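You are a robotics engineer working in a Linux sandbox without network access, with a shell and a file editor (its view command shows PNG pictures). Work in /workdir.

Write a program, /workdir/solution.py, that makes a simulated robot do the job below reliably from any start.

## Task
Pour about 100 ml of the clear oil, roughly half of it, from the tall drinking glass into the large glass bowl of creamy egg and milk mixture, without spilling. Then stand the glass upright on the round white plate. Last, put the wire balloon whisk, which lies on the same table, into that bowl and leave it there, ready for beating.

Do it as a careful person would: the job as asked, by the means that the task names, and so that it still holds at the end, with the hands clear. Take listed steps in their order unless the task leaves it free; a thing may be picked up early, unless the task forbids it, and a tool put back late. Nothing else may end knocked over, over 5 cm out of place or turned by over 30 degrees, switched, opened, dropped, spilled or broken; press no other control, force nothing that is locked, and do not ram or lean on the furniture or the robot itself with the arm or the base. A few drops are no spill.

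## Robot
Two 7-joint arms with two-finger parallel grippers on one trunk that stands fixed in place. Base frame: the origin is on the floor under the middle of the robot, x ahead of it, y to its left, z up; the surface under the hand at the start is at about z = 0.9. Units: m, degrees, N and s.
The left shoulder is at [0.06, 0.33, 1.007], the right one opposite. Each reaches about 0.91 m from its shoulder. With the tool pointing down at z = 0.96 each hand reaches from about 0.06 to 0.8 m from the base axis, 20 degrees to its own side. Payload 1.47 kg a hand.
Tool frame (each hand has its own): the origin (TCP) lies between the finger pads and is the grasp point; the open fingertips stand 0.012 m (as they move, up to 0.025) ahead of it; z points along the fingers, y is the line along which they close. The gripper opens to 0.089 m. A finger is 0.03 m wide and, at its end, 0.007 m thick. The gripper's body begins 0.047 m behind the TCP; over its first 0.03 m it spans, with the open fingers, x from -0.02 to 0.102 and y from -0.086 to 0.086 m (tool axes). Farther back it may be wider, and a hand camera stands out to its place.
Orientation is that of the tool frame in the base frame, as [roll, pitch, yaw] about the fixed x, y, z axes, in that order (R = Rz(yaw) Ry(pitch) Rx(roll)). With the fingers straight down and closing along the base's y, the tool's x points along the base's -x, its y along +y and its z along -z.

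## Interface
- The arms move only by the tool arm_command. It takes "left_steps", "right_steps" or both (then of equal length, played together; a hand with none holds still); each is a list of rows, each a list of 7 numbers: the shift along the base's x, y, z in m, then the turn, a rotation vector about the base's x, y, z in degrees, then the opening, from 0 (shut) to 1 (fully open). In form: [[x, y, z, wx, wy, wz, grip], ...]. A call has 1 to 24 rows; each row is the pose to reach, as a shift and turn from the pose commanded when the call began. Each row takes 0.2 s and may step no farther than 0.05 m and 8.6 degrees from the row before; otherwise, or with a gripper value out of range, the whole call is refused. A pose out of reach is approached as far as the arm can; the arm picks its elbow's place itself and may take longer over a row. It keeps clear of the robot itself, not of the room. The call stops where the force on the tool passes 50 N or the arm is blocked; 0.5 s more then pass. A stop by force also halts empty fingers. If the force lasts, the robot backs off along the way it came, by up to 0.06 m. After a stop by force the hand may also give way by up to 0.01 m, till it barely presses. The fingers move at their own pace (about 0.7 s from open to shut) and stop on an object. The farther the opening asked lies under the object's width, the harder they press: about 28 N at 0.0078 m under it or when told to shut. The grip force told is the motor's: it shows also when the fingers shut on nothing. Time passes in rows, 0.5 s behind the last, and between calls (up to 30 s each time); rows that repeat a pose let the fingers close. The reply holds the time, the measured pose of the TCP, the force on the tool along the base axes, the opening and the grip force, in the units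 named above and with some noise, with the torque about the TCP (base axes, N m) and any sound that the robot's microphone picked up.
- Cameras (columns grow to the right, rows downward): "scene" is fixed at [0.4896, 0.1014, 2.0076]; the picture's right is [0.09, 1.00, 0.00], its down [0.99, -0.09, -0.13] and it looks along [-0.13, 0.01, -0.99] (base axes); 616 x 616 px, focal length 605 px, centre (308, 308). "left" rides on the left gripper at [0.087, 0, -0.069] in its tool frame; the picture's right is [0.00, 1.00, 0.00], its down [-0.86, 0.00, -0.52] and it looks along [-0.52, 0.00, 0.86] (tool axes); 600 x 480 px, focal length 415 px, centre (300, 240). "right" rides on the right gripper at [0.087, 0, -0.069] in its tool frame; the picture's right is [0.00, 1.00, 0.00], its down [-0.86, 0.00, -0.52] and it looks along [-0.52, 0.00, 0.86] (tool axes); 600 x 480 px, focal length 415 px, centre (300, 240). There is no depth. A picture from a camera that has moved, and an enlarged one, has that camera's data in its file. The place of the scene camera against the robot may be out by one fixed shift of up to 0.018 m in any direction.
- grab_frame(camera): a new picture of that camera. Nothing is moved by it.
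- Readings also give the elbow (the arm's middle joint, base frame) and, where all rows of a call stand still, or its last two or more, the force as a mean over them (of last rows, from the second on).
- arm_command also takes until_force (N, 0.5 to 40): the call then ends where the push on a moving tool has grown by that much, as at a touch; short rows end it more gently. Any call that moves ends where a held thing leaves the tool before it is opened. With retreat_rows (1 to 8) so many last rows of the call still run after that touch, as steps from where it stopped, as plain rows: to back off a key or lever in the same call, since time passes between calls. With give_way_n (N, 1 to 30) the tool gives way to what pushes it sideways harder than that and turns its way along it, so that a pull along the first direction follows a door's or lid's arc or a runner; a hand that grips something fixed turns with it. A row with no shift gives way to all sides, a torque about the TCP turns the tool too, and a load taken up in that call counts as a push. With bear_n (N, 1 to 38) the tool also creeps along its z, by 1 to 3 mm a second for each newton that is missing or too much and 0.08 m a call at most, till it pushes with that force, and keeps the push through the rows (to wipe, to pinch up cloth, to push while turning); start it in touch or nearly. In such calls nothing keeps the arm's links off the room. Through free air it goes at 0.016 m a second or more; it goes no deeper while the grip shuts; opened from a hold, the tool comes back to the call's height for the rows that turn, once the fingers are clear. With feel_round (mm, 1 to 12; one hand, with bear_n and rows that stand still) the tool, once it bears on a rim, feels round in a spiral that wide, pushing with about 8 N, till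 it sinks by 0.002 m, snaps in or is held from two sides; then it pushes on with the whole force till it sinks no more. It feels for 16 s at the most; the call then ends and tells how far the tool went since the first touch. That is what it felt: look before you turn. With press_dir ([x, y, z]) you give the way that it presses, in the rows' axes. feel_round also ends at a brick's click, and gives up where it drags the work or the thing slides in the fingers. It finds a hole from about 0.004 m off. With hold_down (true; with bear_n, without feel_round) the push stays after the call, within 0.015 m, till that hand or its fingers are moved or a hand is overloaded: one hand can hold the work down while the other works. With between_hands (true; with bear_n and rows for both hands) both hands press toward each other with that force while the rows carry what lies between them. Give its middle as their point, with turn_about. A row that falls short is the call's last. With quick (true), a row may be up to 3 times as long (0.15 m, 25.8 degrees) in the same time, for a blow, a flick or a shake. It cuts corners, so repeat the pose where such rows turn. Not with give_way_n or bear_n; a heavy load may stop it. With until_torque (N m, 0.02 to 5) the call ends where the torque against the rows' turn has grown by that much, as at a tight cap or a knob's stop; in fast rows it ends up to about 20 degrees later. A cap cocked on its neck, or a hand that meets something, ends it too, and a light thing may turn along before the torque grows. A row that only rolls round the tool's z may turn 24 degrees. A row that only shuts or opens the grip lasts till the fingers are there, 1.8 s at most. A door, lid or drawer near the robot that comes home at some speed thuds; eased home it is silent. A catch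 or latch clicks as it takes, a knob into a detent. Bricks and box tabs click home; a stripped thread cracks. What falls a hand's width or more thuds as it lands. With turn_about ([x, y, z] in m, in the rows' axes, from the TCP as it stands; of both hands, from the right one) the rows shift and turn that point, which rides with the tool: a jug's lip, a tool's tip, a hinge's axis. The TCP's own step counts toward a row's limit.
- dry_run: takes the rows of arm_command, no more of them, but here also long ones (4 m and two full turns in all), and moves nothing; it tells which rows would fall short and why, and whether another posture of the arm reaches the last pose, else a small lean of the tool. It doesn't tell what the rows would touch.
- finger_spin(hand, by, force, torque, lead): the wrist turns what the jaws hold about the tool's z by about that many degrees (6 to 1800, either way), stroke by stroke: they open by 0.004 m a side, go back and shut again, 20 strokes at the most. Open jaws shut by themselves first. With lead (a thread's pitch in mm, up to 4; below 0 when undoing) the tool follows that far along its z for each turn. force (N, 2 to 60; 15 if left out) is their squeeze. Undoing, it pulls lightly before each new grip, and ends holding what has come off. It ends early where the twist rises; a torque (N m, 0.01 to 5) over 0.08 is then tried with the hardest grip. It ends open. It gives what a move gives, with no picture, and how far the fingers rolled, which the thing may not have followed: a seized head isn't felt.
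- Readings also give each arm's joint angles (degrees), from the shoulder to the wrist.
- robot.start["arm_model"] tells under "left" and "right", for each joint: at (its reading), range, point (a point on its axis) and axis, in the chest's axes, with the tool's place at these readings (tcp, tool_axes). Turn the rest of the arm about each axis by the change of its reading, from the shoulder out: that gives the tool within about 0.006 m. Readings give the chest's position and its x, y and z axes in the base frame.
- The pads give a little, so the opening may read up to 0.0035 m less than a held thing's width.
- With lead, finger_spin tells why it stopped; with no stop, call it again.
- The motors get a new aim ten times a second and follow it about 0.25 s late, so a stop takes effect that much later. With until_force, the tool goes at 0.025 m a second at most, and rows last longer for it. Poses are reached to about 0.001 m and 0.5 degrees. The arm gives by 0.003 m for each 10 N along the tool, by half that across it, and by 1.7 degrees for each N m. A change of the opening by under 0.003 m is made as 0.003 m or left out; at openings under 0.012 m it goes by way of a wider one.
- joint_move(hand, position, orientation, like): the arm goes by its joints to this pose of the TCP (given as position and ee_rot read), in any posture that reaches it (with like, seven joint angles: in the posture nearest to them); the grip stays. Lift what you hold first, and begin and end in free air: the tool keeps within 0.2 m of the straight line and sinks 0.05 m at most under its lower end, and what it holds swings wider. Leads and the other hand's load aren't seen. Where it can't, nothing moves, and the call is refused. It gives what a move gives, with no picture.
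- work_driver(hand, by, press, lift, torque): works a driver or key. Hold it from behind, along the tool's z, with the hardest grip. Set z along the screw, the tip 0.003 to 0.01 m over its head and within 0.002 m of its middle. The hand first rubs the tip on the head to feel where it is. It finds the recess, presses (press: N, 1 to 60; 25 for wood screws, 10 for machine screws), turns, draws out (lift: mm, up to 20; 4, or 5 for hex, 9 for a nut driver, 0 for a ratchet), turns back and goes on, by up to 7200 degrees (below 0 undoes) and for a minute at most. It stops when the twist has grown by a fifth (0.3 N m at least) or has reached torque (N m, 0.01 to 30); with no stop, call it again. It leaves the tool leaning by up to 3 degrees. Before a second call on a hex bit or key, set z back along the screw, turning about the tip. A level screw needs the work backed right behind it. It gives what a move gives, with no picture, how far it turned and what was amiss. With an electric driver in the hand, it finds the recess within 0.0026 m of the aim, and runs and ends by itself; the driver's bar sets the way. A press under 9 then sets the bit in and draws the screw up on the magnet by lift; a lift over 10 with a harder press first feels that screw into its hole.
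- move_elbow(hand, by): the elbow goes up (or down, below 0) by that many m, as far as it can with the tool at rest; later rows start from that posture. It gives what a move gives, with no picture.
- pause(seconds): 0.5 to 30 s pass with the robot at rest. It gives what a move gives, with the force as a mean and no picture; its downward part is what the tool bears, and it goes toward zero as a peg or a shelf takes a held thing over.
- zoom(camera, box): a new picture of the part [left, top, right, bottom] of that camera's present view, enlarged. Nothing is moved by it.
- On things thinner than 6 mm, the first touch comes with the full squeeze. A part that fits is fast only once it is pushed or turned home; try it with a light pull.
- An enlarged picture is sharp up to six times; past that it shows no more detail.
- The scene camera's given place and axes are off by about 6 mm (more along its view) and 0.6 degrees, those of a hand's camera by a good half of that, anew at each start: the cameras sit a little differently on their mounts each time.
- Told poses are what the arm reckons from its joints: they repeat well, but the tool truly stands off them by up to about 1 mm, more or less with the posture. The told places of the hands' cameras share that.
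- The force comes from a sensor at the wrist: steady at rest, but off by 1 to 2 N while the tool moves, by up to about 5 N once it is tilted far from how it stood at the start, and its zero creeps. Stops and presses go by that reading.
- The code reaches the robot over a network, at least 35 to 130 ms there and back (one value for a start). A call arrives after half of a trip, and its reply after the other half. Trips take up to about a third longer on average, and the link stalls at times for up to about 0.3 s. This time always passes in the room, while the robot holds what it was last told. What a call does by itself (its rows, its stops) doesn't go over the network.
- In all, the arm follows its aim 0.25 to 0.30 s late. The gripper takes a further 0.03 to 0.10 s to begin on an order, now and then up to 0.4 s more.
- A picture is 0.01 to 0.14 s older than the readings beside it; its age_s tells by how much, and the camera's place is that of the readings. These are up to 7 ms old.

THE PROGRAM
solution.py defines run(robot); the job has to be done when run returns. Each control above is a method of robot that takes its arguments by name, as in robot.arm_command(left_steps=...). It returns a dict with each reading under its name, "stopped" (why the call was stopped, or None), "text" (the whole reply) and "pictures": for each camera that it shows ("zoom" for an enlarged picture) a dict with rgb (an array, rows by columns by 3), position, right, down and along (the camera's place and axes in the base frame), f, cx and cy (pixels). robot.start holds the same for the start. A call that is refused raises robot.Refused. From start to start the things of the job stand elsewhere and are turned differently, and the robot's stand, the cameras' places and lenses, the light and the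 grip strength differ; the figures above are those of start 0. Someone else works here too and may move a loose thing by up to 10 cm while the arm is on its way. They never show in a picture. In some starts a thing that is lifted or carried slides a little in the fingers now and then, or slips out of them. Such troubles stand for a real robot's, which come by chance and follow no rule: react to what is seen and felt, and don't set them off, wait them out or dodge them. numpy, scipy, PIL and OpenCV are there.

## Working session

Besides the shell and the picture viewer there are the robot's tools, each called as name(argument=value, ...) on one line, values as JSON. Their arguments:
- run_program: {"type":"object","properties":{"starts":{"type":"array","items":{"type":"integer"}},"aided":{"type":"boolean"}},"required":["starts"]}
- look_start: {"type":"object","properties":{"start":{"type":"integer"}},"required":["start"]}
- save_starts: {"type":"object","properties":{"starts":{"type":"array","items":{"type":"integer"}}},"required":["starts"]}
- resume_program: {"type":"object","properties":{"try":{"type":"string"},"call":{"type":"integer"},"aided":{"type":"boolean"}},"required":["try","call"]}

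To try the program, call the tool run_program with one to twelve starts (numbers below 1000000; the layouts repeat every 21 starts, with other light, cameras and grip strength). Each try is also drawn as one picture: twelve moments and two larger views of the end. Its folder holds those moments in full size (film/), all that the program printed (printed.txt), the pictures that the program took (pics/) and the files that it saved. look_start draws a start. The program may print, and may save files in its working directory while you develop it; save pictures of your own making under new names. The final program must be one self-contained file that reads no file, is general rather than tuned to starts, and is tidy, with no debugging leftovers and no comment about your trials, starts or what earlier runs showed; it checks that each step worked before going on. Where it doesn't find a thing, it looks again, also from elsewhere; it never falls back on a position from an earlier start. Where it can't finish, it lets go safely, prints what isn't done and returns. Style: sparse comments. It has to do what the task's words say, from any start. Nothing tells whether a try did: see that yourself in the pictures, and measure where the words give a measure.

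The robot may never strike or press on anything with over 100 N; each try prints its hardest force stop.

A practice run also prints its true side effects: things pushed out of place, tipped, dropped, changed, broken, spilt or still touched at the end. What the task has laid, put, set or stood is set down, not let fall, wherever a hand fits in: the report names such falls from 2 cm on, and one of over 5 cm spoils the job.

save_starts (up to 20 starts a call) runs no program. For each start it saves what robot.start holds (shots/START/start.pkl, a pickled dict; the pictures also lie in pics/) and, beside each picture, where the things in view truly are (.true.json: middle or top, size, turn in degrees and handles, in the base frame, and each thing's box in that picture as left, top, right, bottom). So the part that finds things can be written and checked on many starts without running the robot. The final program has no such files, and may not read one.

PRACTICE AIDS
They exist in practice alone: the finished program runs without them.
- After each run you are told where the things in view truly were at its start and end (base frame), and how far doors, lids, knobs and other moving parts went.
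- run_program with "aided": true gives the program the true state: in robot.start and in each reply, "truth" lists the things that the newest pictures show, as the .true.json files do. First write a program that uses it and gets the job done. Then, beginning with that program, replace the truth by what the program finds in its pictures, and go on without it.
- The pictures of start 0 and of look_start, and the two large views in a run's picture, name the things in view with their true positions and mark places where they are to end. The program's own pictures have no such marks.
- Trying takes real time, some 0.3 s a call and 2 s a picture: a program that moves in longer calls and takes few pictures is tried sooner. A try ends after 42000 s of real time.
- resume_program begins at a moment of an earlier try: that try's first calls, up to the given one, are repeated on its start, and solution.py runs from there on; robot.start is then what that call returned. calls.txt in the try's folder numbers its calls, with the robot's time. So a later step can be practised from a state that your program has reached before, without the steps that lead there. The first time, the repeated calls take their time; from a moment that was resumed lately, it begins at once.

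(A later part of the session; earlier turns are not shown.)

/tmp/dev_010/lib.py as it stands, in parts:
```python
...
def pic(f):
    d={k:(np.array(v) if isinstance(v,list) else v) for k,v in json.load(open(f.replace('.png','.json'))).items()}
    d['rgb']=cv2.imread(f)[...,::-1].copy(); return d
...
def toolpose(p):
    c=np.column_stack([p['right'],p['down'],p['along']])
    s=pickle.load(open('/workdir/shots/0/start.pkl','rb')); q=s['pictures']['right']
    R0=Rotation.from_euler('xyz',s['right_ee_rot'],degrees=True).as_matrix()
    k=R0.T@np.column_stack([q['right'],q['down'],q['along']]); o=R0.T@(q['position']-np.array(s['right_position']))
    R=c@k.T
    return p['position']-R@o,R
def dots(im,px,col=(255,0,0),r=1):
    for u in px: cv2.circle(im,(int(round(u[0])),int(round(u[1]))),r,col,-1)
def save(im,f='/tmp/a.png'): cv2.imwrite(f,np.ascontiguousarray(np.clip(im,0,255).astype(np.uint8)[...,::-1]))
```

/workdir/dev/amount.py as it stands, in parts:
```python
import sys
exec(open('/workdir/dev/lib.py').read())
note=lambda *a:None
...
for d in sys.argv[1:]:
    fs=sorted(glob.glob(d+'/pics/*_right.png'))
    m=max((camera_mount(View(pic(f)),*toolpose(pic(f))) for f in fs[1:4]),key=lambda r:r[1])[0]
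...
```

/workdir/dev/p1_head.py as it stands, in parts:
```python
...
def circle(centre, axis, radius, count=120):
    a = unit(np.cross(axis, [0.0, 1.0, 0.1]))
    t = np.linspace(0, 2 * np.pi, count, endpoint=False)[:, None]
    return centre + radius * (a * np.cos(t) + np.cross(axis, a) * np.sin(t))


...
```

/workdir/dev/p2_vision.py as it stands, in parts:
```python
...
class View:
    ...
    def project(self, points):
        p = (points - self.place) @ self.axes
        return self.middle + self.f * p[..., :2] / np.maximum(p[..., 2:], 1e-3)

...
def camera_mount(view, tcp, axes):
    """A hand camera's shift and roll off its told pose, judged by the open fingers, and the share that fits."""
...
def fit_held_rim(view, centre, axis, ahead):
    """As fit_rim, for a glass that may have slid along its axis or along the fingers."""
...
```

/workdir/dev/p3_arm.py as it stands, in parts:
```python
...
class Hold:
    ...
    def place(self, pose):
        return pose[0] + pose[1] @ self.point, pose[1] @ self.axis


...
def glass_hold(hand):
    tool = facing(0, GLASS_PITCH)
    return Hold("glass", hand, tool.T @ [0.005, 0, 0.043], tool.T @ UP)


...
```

View /tmp/a.png

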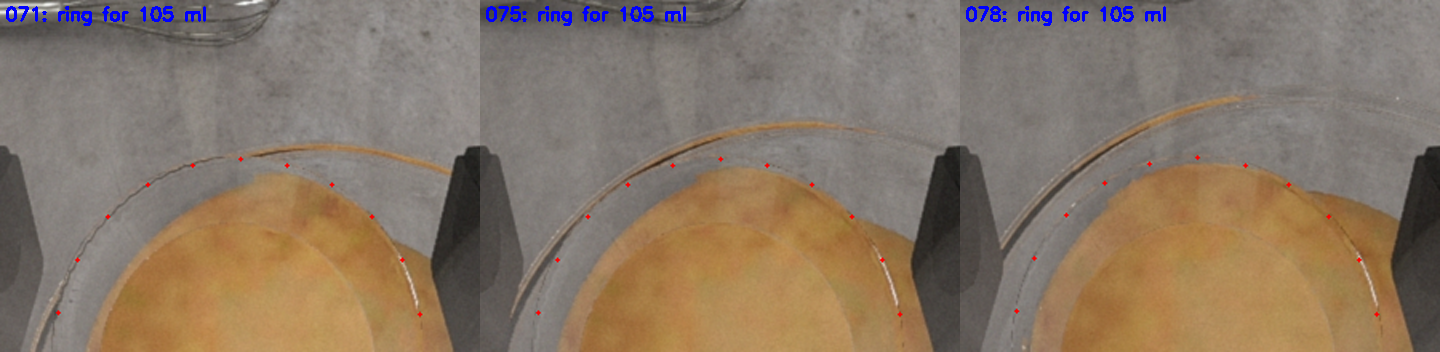

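run_program(starts=[10500,21022,31545,42068,52591,63114,73637])

```text
start 10500: the program ran to its end; ended at 180 s after 118 calls; force stops 0; side effects: none; picture: runs/020_start10500/film.png
truly, at the start (base frame, m): drinking glass middle [0.55, -0.07, 0.954], turned -90.0 degrees; large glass mixing bowl middle [0.6, 0.15, 0.952], turned -90.0 degrees; side plate middle [0.43, -0.21, 0.91], turned -90.0 degrees; balloon whisk middle [0.451, 0.43, 0.922], turned 0.0 degrees
truly, at the end (base frame, m): drinking glass middle [0.431, -0.209, 0.96], turned -120.0 degrees; large glass mixing bowl middle [0.6, 0.15, 0.952], turned -90.0 degrees; side plate middle [0.43, -0.21, 0.91], turned -90.0 degrees; balloon whisk middle [0.567, 0.168, 0.991], turned -30.0 degrees
Poured about 107 ml of 212 ml.
Done.

start 21022: the program ran to its end; ended at 178 s after 117 calls; force stops 0; side effects: none; picture: runs/020_start21022/film.png
truly, at the start (base frame, m): drinking glass middle [0.65, -0.17, 0.954], turned -90.0 degrees; large glass mixing bowl middle [0.7, 0.05, 0.952], turned -90.0 degrees; side plate middle [0.53, -0.31, 0.91], turned -90.0 degrees; balloon whisk middle [0.551, 0.33, 0.922], turned 0.0 degrees
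truly, at the end (base frame, m): drinking glass middle [0.531, -0.312, 0.96], turned -154.0 degrees; large glass mixing bowl middle [0.7, 0.05, 0.952], turned -90.0 degrees; side plate middle [0.53, -0.31, 0.91], turned -90.0 degrees; balloon whisk middle [0.667, 0.068, 0.991], turned -31.0 degrees
Poured about 109 ml of 210 ml.
Done.

start 31545: the program ran to its end; ended at 168 s after 117 calls; force stops 0; side effects: none; picture: runs/020_start31545/film.png
truly, at the start (base frame, m): drinking glass middle [0.6, -0.02, 0.954], turned -90.0 degrees; large glass mixing bowl middle [0.65, 0.2, 0.952], turned -90.0 degrees; side plate middle [0.48, -0.16, 0.91], turned -90.0 degrees; balloon whisk middle [0.501, 0.48, 0.922], turned 0.0 degrees
truly, at the end (base frame, m): drinking glass middle [0.483, -0.157, 0.96], turned -120.0 degrees; large glass mixing bowl middle [0.65, 0.2, 0.952], turned -90.0 degrees; side plate middle [0.48, -0.16, 0.91], turned -90.0 degrees; balloon whisk middle [0.614, 0.209, 0.991], turned -17.0 degrees
Poured about 103 ml of 212 ml.
Done.

start 42068: the program ran to its end; ended at 214 s after 154 calls; force stops 0; side effects: oil glass tipped; oil glass is still touched; picture: runs/020_start42068/film.png
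truly, at the start (base frame, m): drinking glass middle [0.6, -0.07, 0.954], turned -90.0 degrees; large glass mixing bowl middle [0.65, 0.15, 0.952], turned -90.0 degrees; side plate middle [0.48, -0.21, 0.91], turned -90.0 degrees; balloon whisk middle [0.501, 0.43, 0.922], turned 0.0 degrees
truly, at the end (base frame, m): drinking glass middle [0.45, -0.019, 1.115], turned -99.0 degrees; large glass mixing bowl middle [0.65, 0.15, 0.952], turned -90.0 degrees; side plate middle [0.48, -0.21, 0.91], turned -90.0 degrees; balloon whisk middle [0.501, 0.43, 0.922], turned 0.0 degrees; glass flour bowl middle [0.74, -0.315, 0.945], turned -70.0 degrees
The oil's level does not show after pouring; the amount goes by the tilt alone.
Trouble: no safe way on with the glass was found.
Trouble: no safe way on with the glass was found.
Trouble: no safe way on with the glass was found.
Trouble: stopped in row 5 (right hand): the arm was blocked; the commanded pose is now the measured one.
Trouble: no safe way on with the glass was found.
Trouble: no safe way on with the glass was found.
Trouble: stopped in row 3 (right hand): the arm was blocked (hand on something outside); the commanded pose is now the measured one.
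Trouble: no safe way on with the glass was found.
Trouble: no safe way on with the glass was found.
Trouble: stopped in row 3 (right hand): the arm was blocked; the commanded pose is now the measured one.
Trouble: no safe way on with the glass was found.
Trouble: no safe way on with the glass was found.
Trouble: stopped in row 3 (right hand): the arm was blocked; the commanded pose is now the measured one.
Trouble: stopped in row 3 (right hand): the arm was blocked (hand on something outside); the commanded pose is now the measured one.
Trouble: stopped in row 3 (right hand): the arm was blocked; the commanded pose is now the measured one.
Trouble: stopped in row 3 (right hand): the arm was blocked; the commanded pose is now the measured one.
Trouble: stopped in row 3 (right hand): the arm was blocked (hand on something outside); the commanded pose is now the measured one.
Trouble: stopped in row 5 (right hand): the arm was blocked; the commanded pose is now the measured one.
Trouble: stopped in row 5 (right hand): the arm was blocked (hand on something outside); the commanded pose is now the measured one.
Trouble: stopped in row 5 (right hand): the arm was blocked; the commanded pose is now the measured one.
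Trouble: stopped in row 5 (right hand): the arm was blocked; the commanded pose is now the measured one.
Trouble: stopped in row 5 (right hand): the arm was blocked (hand on something outside); the commanded pose is now the measured one.
Trouble: stopped in row 5 (right hand): the arm was blocked; the commanded pose is now the measured one.
Trouble: stopped in row 5 (right hand): the arm was blocked (hand on something outside); the commanded pose is now the measured one.
Not done: standing the glass on the plate, putting the whisk into the bowl.

start 52591: the program ran to its end; ended at 167 s after 118 calls; force stops 0; side effects: none; picture: runs/020_start52591/film.png
truly, at the start (base frame, m): drinking glass middle [0.7, -0.17, 0.954], turned -90.0 degrees; large glass mixing bowl middle [0.75, 0.05, 0.952], turned -90.0 degrees; side plate middle [0.58, -0.31, 0.91], turned -90.0 degrees; balloon whisk middle [0.601, 0.33, 0.922], turned 0.0 degrees
truly, at the end (base frame, m): drinking glass middle [0.578, -0.306, 0.96], turned -151.0 degrees; large glass mixing bowl middle [0.75, 0.05, 0.952], turned -90.0 degrees; side plate middle [0.58, -0.31, 0.91], turned -90.0 degrees; balloon whisk middle [0.717, 0.067, 0.991], turned -33.0 degrees
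truly, parts that move: kitchen scale tare button slides from 0 (shut) to 2 (open) mm: -0 at the start, -0 to -0 on the way, -0 at the end
Poured about 103 ml of 210 ml.
Done.

start 63114: the program ran to its end; ended at 174 s after 121 calls; force stops 0; side effects: none; picture: runs/020_start63114/film.png
truly, at the start (base frame, m): drinking glass middle [0.55, -0.07, 0.954], turned -90.0 degrees; large glass mixing bowl middle [0.6, 0.15, 0.952], turned -90.0 degrees; side plate middle [0.43, -0.21, 0.91], turned -90.0 degrees; balloon whisk middle [0.451, 0.43, 0.922], turned 0.0 degrees
truly, at the end (base frame, m): drinking glass middle [0.427, -0.205, 0.96], turned -124.0 degrees; large glass mixing bowl middle [0.6, 0.15, 0.952], turned -90.0 degrees; side plate middle [0.43, -0.21, 0.91], turned -90.0 degrees; balloon whisk middle [0.568, 0.169, 0.991], turned -32.0 degrees
Poured about 102 ml of 212 ml.
Done.

start 73637: the program ran to its end; ended at 183 s after 118 calls; force stops 0; side effects: none; picture: runs/020_start73637/film.png
truly, at the start (base frame, m): drinking glass middle [0.7, -0.07, 0.954], turned -90.0 degrees; large glass mixing bowl middle [0.75, 0.15, 0.952], turned -90.0 degrees; side plate middle [0.58, -0.21, 0.91], turned -90.0 degrees; balloon whisk middle [0.601, 0.43, 0.922], turned 0.0 degrees
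truly, at the end (base frame, m): drinking glass middle [0.58, -0.209, 0.96], turned -135.0 degrees; large glass mixing bowl middle [0.75, 0.15, 0.952], turned -90.0 degrees; side plate middle [0.58, -0.21, 0.91], turned -90.0 degrees; balloon whisk middle [0.713, 0.158, 0.99], turned -17.0 degrees
truly, parts that move: kitchen scale tare button slides from 0 (shut) to 2 (open) mm: -0 at the start, -0 to -0 on the way, -0 at the end
Poured about 105 ml of 212 ml.
Done.
```

View /workdir/runs/020_start42068/film.png

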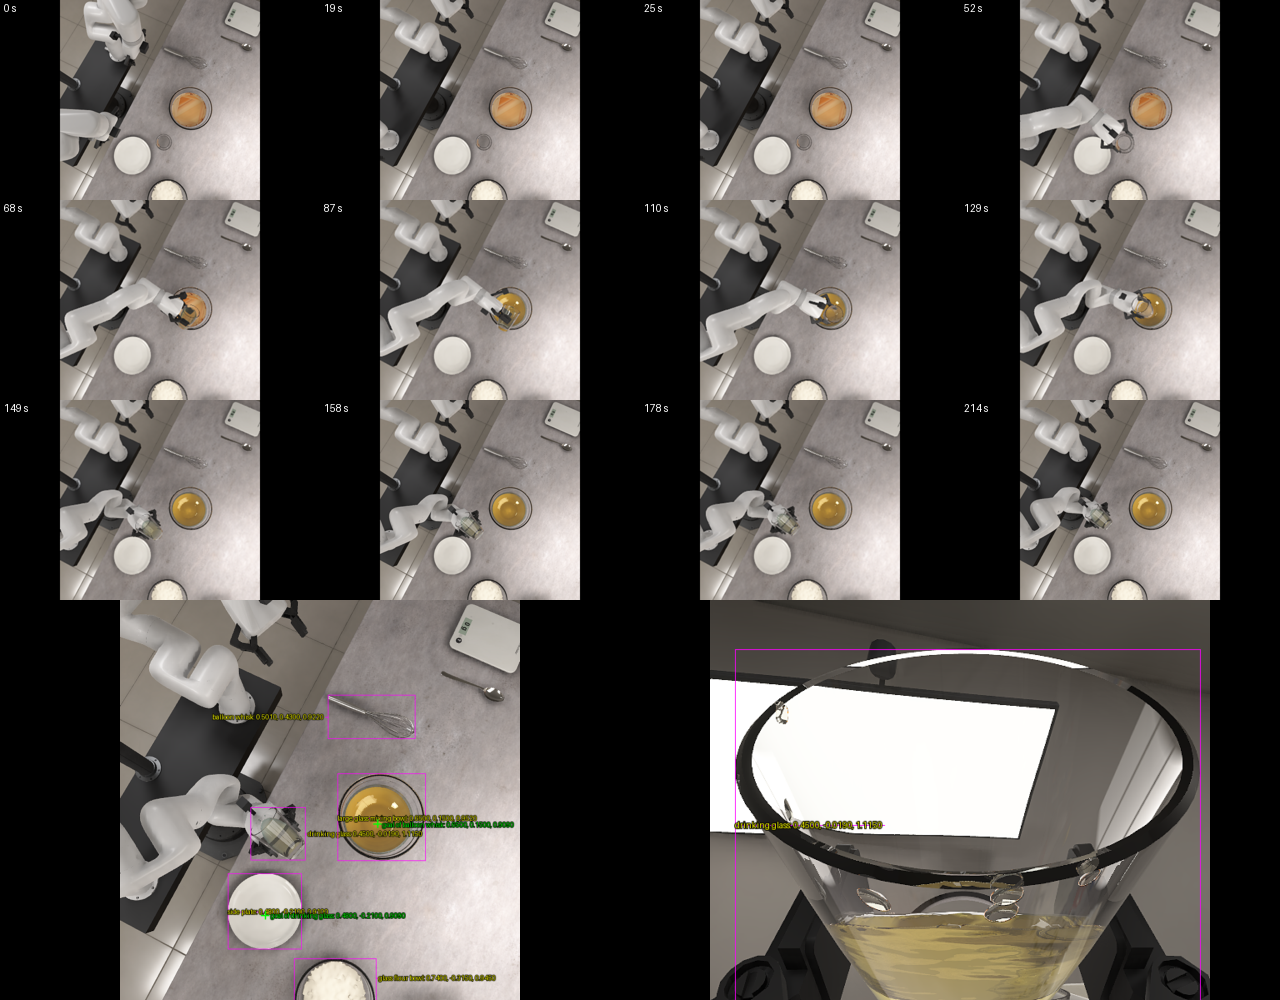

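```bash
cd /workdir/runs/020_start42068; sed -n 8,125p calls.txt | tr '\n' ';'; echo; ls pics/*right.png | xargs -n1 basename | tr '\n' ' '; cat /workdir/dev/mont.py
```

```text
8 25.3 s grab_frame;9 25.5 s grab_frame;10 36.8 s joint_move;11 36.9 s grab_frame;12 38.9 s arm_command;13 38.9 s grab_frame;14 39.1 s grab_frame;15 39.2 s grab_frame;16 39.3 s grab_frame;17 41.0 s arm_command;18 41.1 s grab_frame;19 42.6 s arm_command;20 42.6 s grab_frame;21 44.0 s arm_command;22 44.0 s grab_frame;23 46.0 s arm_command;24 47.1 s arm_command;25 47.2 s grab_frame;26 49.5 s arm_command;27 50.9 s arm_command;28 52.5 s pause;29 52.5 s grab_frame;30 54.1 s arm_command;31 55.7 s pause;32 55.8 s grab_frame;33 57.6 s arm_command;34 59.1 s pause;35 59.2 s grab_frame;36 59.7 s grab_frame;37 59.9 s grab_frame;38 62.8 s arm_command;39 62.9 s grab_frame;40 63.0 s grab_frame;41 63.1 s grab_frame;42 63.4 s grab_frame;43 68.2 s arm_command;44 68.3 s grab_frame;45 68.4 s grab_frame;46 68.5 s grab_frame;47 68.7 s grab_frame;48 70.8 s arm_command;49 76.2 s arm_command;50 78.0 s arm_command;51 78.1 s grab_frame;52 80.3 s arm_command;53 86.8 s pause;54 90.4 s arm_command;55 93.0 s pause;56 98.4 s arm_command;57 99.3 s arm_command;58 100.7 s arm_command;59 102.3 s pause;60 102.3 s grab_frame;61 104.3 s arm_command;62 105.8 s pause;63 105.9 s grab_frame;64 109.8 s arm_command;65 111.4 s pause;66 111.5 s grab_frame;67 115.9 s arm_command;68 117.5 s pause;69 117.5 s grab_frame;70 122.4 s arm_command;71 124.0 s pause;72 124.0 s grab_frame;73 127.6 s arm_command;74 129.2 s pause;75 129.2 s grab_frame;76 130.8 s grab_frame;77 130.9 s grab_frame;78 135.3 s arm_command;79 135.3 s grab_frame;80 135.4 s grab_frame;81 140.3 s arm_command;82 140.4 s grab_frame;83 140.6 s grab_frame;84 143.1 s arm_command;85 143.2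 s grab_frame;86 147.4 s arm_command;87 149.2 s arm_command;88 149.3 s grab_frame;89 149.4 s grab_frame;90 152.2 s arm_command;91 152.3 s grab_frame;92 152.4 s grab_frame;93 154.3 s arm_command;94 154.4 s grab_frame;95 155.6 s arm_command;96 156.8 s arm_command;97 156.8 s grab_frame;98 156.9 s grab_frame;99 158.1 s arm_command;100 158.2 s grab_frame;101 158.3 s grab_frame;102 161.0 s arm_command;103 161.0 s grab_frame;104 164.8 s arm_command;105 165.9 s arm_command;106 165.9 s grab_frame;107 166.2 s grab_frame;108 167.9 s arm_command;109 167.9 s grab_frame;110 168.1 s grab_frame;111 169.3 s arm_command;112 169.4 s grab_frame;113 170.6 s arm_command;114 171.5 s arm_command;115 172.5 s arm_command;116 172.6 s grab_frame;117 175.6 s arm_command;118 176.5 s arm_command;119 177.5 s arm_command;120 177.6 s grab_frame;121 178.8 s arm_command;122 179.7 s arm_command;123 180.0 s grab_frame;124 181.1 s arm_command;125 182.1 s arm_command;
000_right.png 007_right.png 014_right.png 016_right.png 019_right.png 021_right.png 023_right.png 025_right.png 029_right.png 034_right.png 037_right.png 041_right.png 043_right.png 047_right.png 048_right.png 053_right.png 054_right.png 059_right.png 071_right.png 075_right.png 079_right.png 083_right.png 087_right.png 091_right.png 093_right.png 096_right.png 099_right.png 101_right.png 106_right.png 109_right.png 111_right.png 115_right.png 118_right.png 120_right.png 124_right.png 127_right.png 129_right.png 133_right.png 138_right.png 141_right.png 145_right.png 150_right.png 153_right.png 157_right.png 162_right.png 165_right.png 169_right.png 174_right.png import sys
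from PIL import Image, ImageDraw
cols=int(sys.argv[1]); fs=sys.argv[2:]
sc=1.0
if fs[0].startswith('x'): sc=float(fs[0][1:]); fs=fs[1:]
ims=[Image.open(f).convert('RGB') for f in fs]
ims=[i.resize((int(i.width*sc),int(i.height*sc)),Image.LANCZOS) for i in ims]
w=max(i.width for i in ims); h=max(i.height for i in ims)
m=Image.new('RGB',(w*cols,h*((len(ims)+cols-1)//cols)))
for k,i in enumerate(ims):
    ImageDraw.Draw(i).text((3,3),'/'.join(fs[k].split('/')[-3:]),fill=(255,0,0)); m.paste(i,(w*(k%cols),h*(k//cols)))
m.save('/tmp/a.png')
```

```bash
cat > /tmp/t10.py <<'EOF'
exec(open('/workdir/dev/lib.py').read())
note=lambda *a:None
d='/workdir/runs/020_start42068'
fs=sorted(glob.glob(d+'/pics/*_right.png'))
ms=[camera_mount(View(pic(f)),*toolpose(pic(f))) for f in fs[1:8]]; print(ms)
m=next((x for x in ms if x[1]>=0.9),max(ms,key=lambda r:r[1]))[0]
h=glass_hold('right'); ims=[]
for f in fs[8:26]:
    p=pic(f); tcp,R=toolpose(p); v=View(p,m)
    c,a,s=fit_held_rim(v,*h.place((tcp,R)),R[:,2])
    print(f[-13:-10],'pitch',np.degrees(np.arcsin(-R[2,2])).round(1),'pt',R.T@(c-tcp),'ax',R.T@a,round(s,2),'turn',np.degrees(np.linalg.norm(R.T@a-h.axis)).round(1))
    if s>=0.62:
        if np.degrees(np.linalg.norm(R.T@a-h.axis))>1.5: h.axis=R.T@a
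        h.point=R.T@(c-tcp)
    im=p['rgb'].copy(); dots(im,v.project(circle(c,a,0.04,40)),(255,0,0),2)
    cv2.putText(im,f[-13:-10],(5,30),0,1,(0,0,255),2)
    if f[-13:-10] in '037 054 059 071 075 079 083 087 091'.split(): ims.append(cv2.resize(im,None,fx=0.75,fy=0.75,interpolation=cv2.INTER_AREA))
save(np.vstack([np.hstack(ims[i:i+3]) for i in range(0,9,3)]))
EOF
python3 /tmp/t10.py
```

```text
[(array([-0.0005,  0.0022, -0.0005, -0.0055]), np.float64(1.0)), (array([-0.0005,  0.0022, -0.0005,  0.0045]), np.float64(0.9895833333333334)), (array([-0.0005,  0.0022, -0.0006,  0.0005]), np.float64(0.875)), (array([-0.0005,  0.0022, -0.0005,  0.0055]), np.float64(0.875)), (array([-0.0005,  0.0022, -0.0006, -0.0098]), np.float64(1.0)), (array([-0.0005,  0.0022, -0.0005,  0.0006]), np.float64(0.9895833333333334)), (array([-0.0005,  0.0019, -0.0057,  0.0346]), np.float64(0.7708333333333334))]
029 pitch 15.4 pt [ 0.0439 -0.0001 -0.0068] ax [ 0.9665  0.0011 -0.2573] 0.97 turn 0.1
034 pitch 15.3 pt [ 0.0439 -0.0002 -0.0068] ax [ 0.9668  0.0001 -0.2564] 0.9 turn 0.1
037 pitch 15.3 pt [ 0.044  -0.0001 -0.0068] ax [ 0.967   0.0008 -0.255 ] 0.91 turn 0.2
041 pitch 15.3 pt [ 0.044  -0.0001 -0.0068] ax [ 0.9671  0.001  -0.2553] 0.91 turn 0.2
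043 pitch 15.3 pt [ 0.0439 -0.0001 -0.0068] ax [ 0.9668  0.001  -0.2561] 0.9 turn 0.2
047 pitch 15.3 pt [ 0.0453 -0.0001 -0.0048] ax [ 0.9765 -0.0022 -0.2159] 0.91 turn 2.5
048 pitch 15.3 pt [ 0.0452 -0.0001 -0.0047] ax [ 0.9765 -0.001  -0.2162] 0.92 turn 0.1
053 pitch 9.9 pt [ 0.0452 -0.0001 -0.0047] ax [ 0.9764 -0.0008 -0.2173] 0.92 turn 0.1
054 pitch 9.9 pt [ 0.0452 -0.     -0.0047] ax [ 0.9761  0.0005 -0.2188] 0.91 turn 0.2
059 pitch 5.9 pt [ 0.0455 -0.0003 -0.005 ] ax [ 0.978   0.0022 -0.2104] 0.81 turn 0.4
071 pitch 12.6 pt [ 0.0569 -0.0001 -0.0034] ax [ 0.9826  0.001  -0.1872] 0.89 turn 1.7
075 pitch 10.8 pt [ 0.0634 -0.0002 -0.0027] ax [ 0.9832 -0.0021 -0.1844] 0.72 turn 0.2
079 pitch 14.4 pt [ 0.0769  0.0002 -0.0165] ax [0.9917 0.0036 0.1314] 0.78 turn 18.3
083 pitch -7.3 pt [ 0.0375  0.0002 -0.0211] ax [0.9949 0.0057 0.1064] 0.54 turn 1.4
087 pitch -32.1 pt [ 0.0659  0.0002 -0.0184] ax [ 0.9174 -0.0054  0.399 ] 0.7 turn 15.9
091 pitch -21.3 pt [ 0.0736 -0.005   0.0001] ax [ 0.9888 -0.0269  0.1506] 0.77 turn 14.9
093 pitch -21.3 pt [ 0.0736 -0.0049 -0.0001] ax [ 0.9889 -0.0263  0.1508] 0.82 turn 0.0
096 pitch -8.5 pt [ 0.0519 -0.0184  0.152 ] ax [ 0.989  -0.0633  0.1382] 0.73 turn 2.2
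```

View /tmp/a.png

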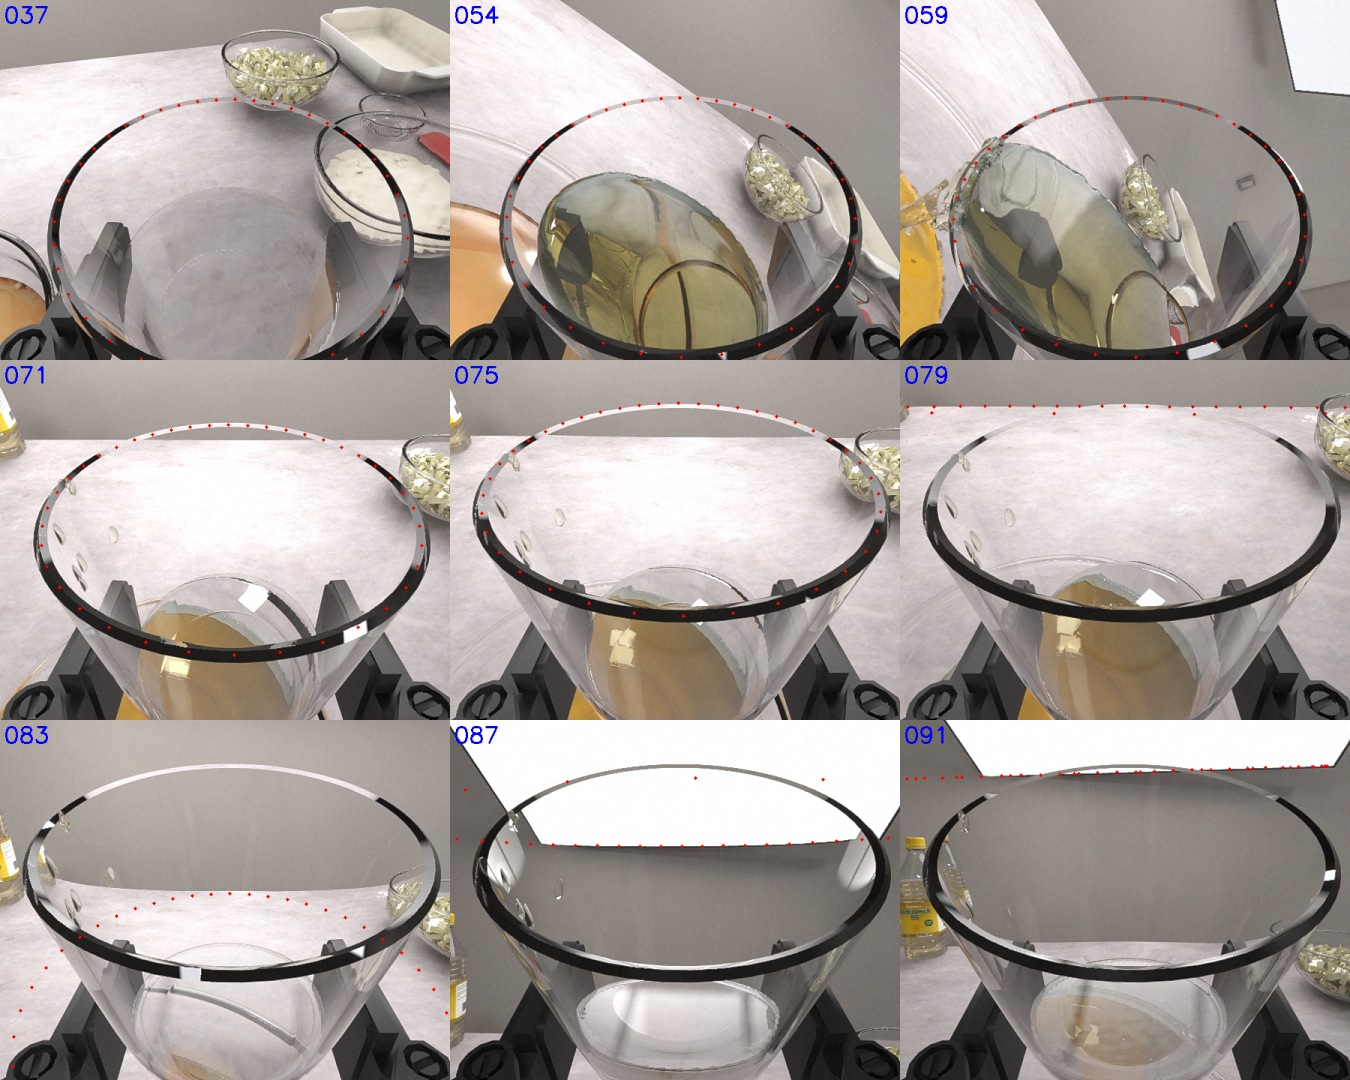

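```bash
cd /workdir/runs; python3 - <<'EOF'
import glob,re,numpy as np
for d in sorted(glob.glob('01[1-7]_start*')):
    rows=[];w0=None
    for l in open(d+'/printed.txt'):
        m=re.search(r'\[([\d.]+)\] grip glass ([\d.]+)',l)
        if m: rows.append(None); w0=float(m[2])
        m=re.search(r'\[([\d.]+)\] held glass \[(.*?)\] \[(.*?)\] ([\d.]+) ([\d.]+)',l)
        if m: rows.append((float(m[1]),np.array(m[2].split(),float),np.array(m[3].split(),float),float(m[4]),float(m[5])))
    prev=None;out=[];dev=[]
    for r in rows:
        if r is None: prev=None; continue
        if prev is not None:
            dp=r[1]-prev[1]; up=dp@prev[2]; fw=dp@np.array([-prev[2][2],0,prev[2][0]]); pit=np.degrees(np.arcsin(r[2][2])-np.arcsin(prev[2][2]))
            if np.linalg.norm(dp)>0.0015 or abs(pit)>1.5 or abs(r[4]-prev[4])>0.0004:
                out.append(f't{r[0]:.0f} up {up*1e3:.1f} fw {fw*1e3:.1f} y {dp[1]*1e3:.1f} pitch {pit:.1f} dopen {(r[4]-prev[4])*1e3:.1f} fit {r[3]}')
            else: dev.append(r[4]-prev[4])
        prev=r
    if out: print(d,'noise',round(np.std(dev)*1e3,2),'minfit',min(r[3] for r in rows if r)); print('   '+'\n   '.join(out))
EOF
```

```text
011_start1 noise 0.0 minfit 0.83
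   t53 up 0.1 fw 2.7 y 0.1 pitch 2.6 dopen -0.9 fit 0.96
011_start10 noise 0.0 minfit 0.82
   t52 up 0.2 fw 1.7 y 0.5 pitch 0.8 dopen -0.3 fit 0.94
011_start8 noise 0.11 minfit 0.83
   t78 up 1.2 fw 1.1 y -0.8 pitch -0.6 dopen 0.0 fit 0.98
   t134 up -0.2 fw -0.8 y -1.7 pitch -0.3 dopen 0.0 fit 0.89
   t140 up 0.8 fw 1.8 y -0.7 pitch 2.0 dopen -0.7 fit 0.97
011_start9 noise 0.0 minfit 0.74
   t52 up 2.1 fw 2.1 y 0.2 pitch 1.9 dopen -0.9 fit 0.86
   t62 up 6.5 fw 3.6 y 0.0 pitch 2.3 dopen -1.2 fit 0.9
012_start17 noise 0.0 minfit 0.78
   t83 up 1.4 fw 0.9 y 0.5 pitch 0.8 dopen -0.9 fit 0.88
   t116 up 7.2 fw 3.8 y -0.1 pitch 2.2 dopen -1.4 fit 0.94
012_start18 noise 0.0 minfit 0.81
   t52 up -3.7 fw -0.6 y 0.2 pitch 2.0 dopen 0.8 fit 0.92
   t95 up 1.1 fw 2.1 y -0.3 pitch 2.4 dopen -0.4 fit 0.93
012_start19 noise 0.0 minfit 0.85
   t120 up 1.3 fw -0.2 y 1.1 pitch 0.8 dopen 0.0 fit 0.99
013_start21 noise 0.0 minfit 0.85
   t126 up 0.4 fw 0.9 y 0.1 pitch 0.2 dopen -0.8 fit 0.95
013_start28 noise 0.0 minfit 0.8
   t55 up 0.5 fw 2.1 y 0.2 pitch 2.4 dopen -1.0 fit 0.84
   t82 up 11.3 fw 5.5 y 0.5 pitch 2.5 dopen -1.9 fit 0.9
   t92 up 4.6 fw 0.8 y -1.3 pitch 0.5 dopen -1.3 fit 0.81
   t155 up 1.0 fw 1.9 y -0.3 pitch 1.6 dopen -0.7 fit 0.92
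   t215 up 6.3 fw 2.1 y -1.1 pitch 2.1 dopen -0.9 fit 0.8
013_start30 noise 0.0 minfit 0.8
   t53 up 0.4 fw 1.6 y 0.3 pitch 1.2 dopen -0.4 fit 0.89
013_start31 noise 0.09 minfit 0.8
   t52 up 1.4 fw 2.4 y 0.2 pitch 1.0 dopen -0.7 fit 0.92
   t86 up 2.0 fw 1.2 y 1.1 pitch 0.9 dopen -1.0 fit 0.84
   t131 up 2.5 fw 0.9 y 1.1 pitch 1.4 dopen -0.6 fit 0.8
016_start4 noise 0.0 minfit 0.83
   t71 up -1.6 fw -0.5 y -1.5 pitch -0.5 dopen 0.0 fit 0.96
   t73 up 1.1 fw 0.4 y 1.1 pitch -0.2 dopen 0.0 fit 0.96
   t124 up 0.8 fw 0.3 y 1.2 pitch -0.1 dopen 0.0 fit 0.89
017_start0 noise 0.0 minfit 0.8
   t106 up 0.4 fw -0.1 y 1.2 pitch -0.4 dopen -0.6 fit 0.98
```

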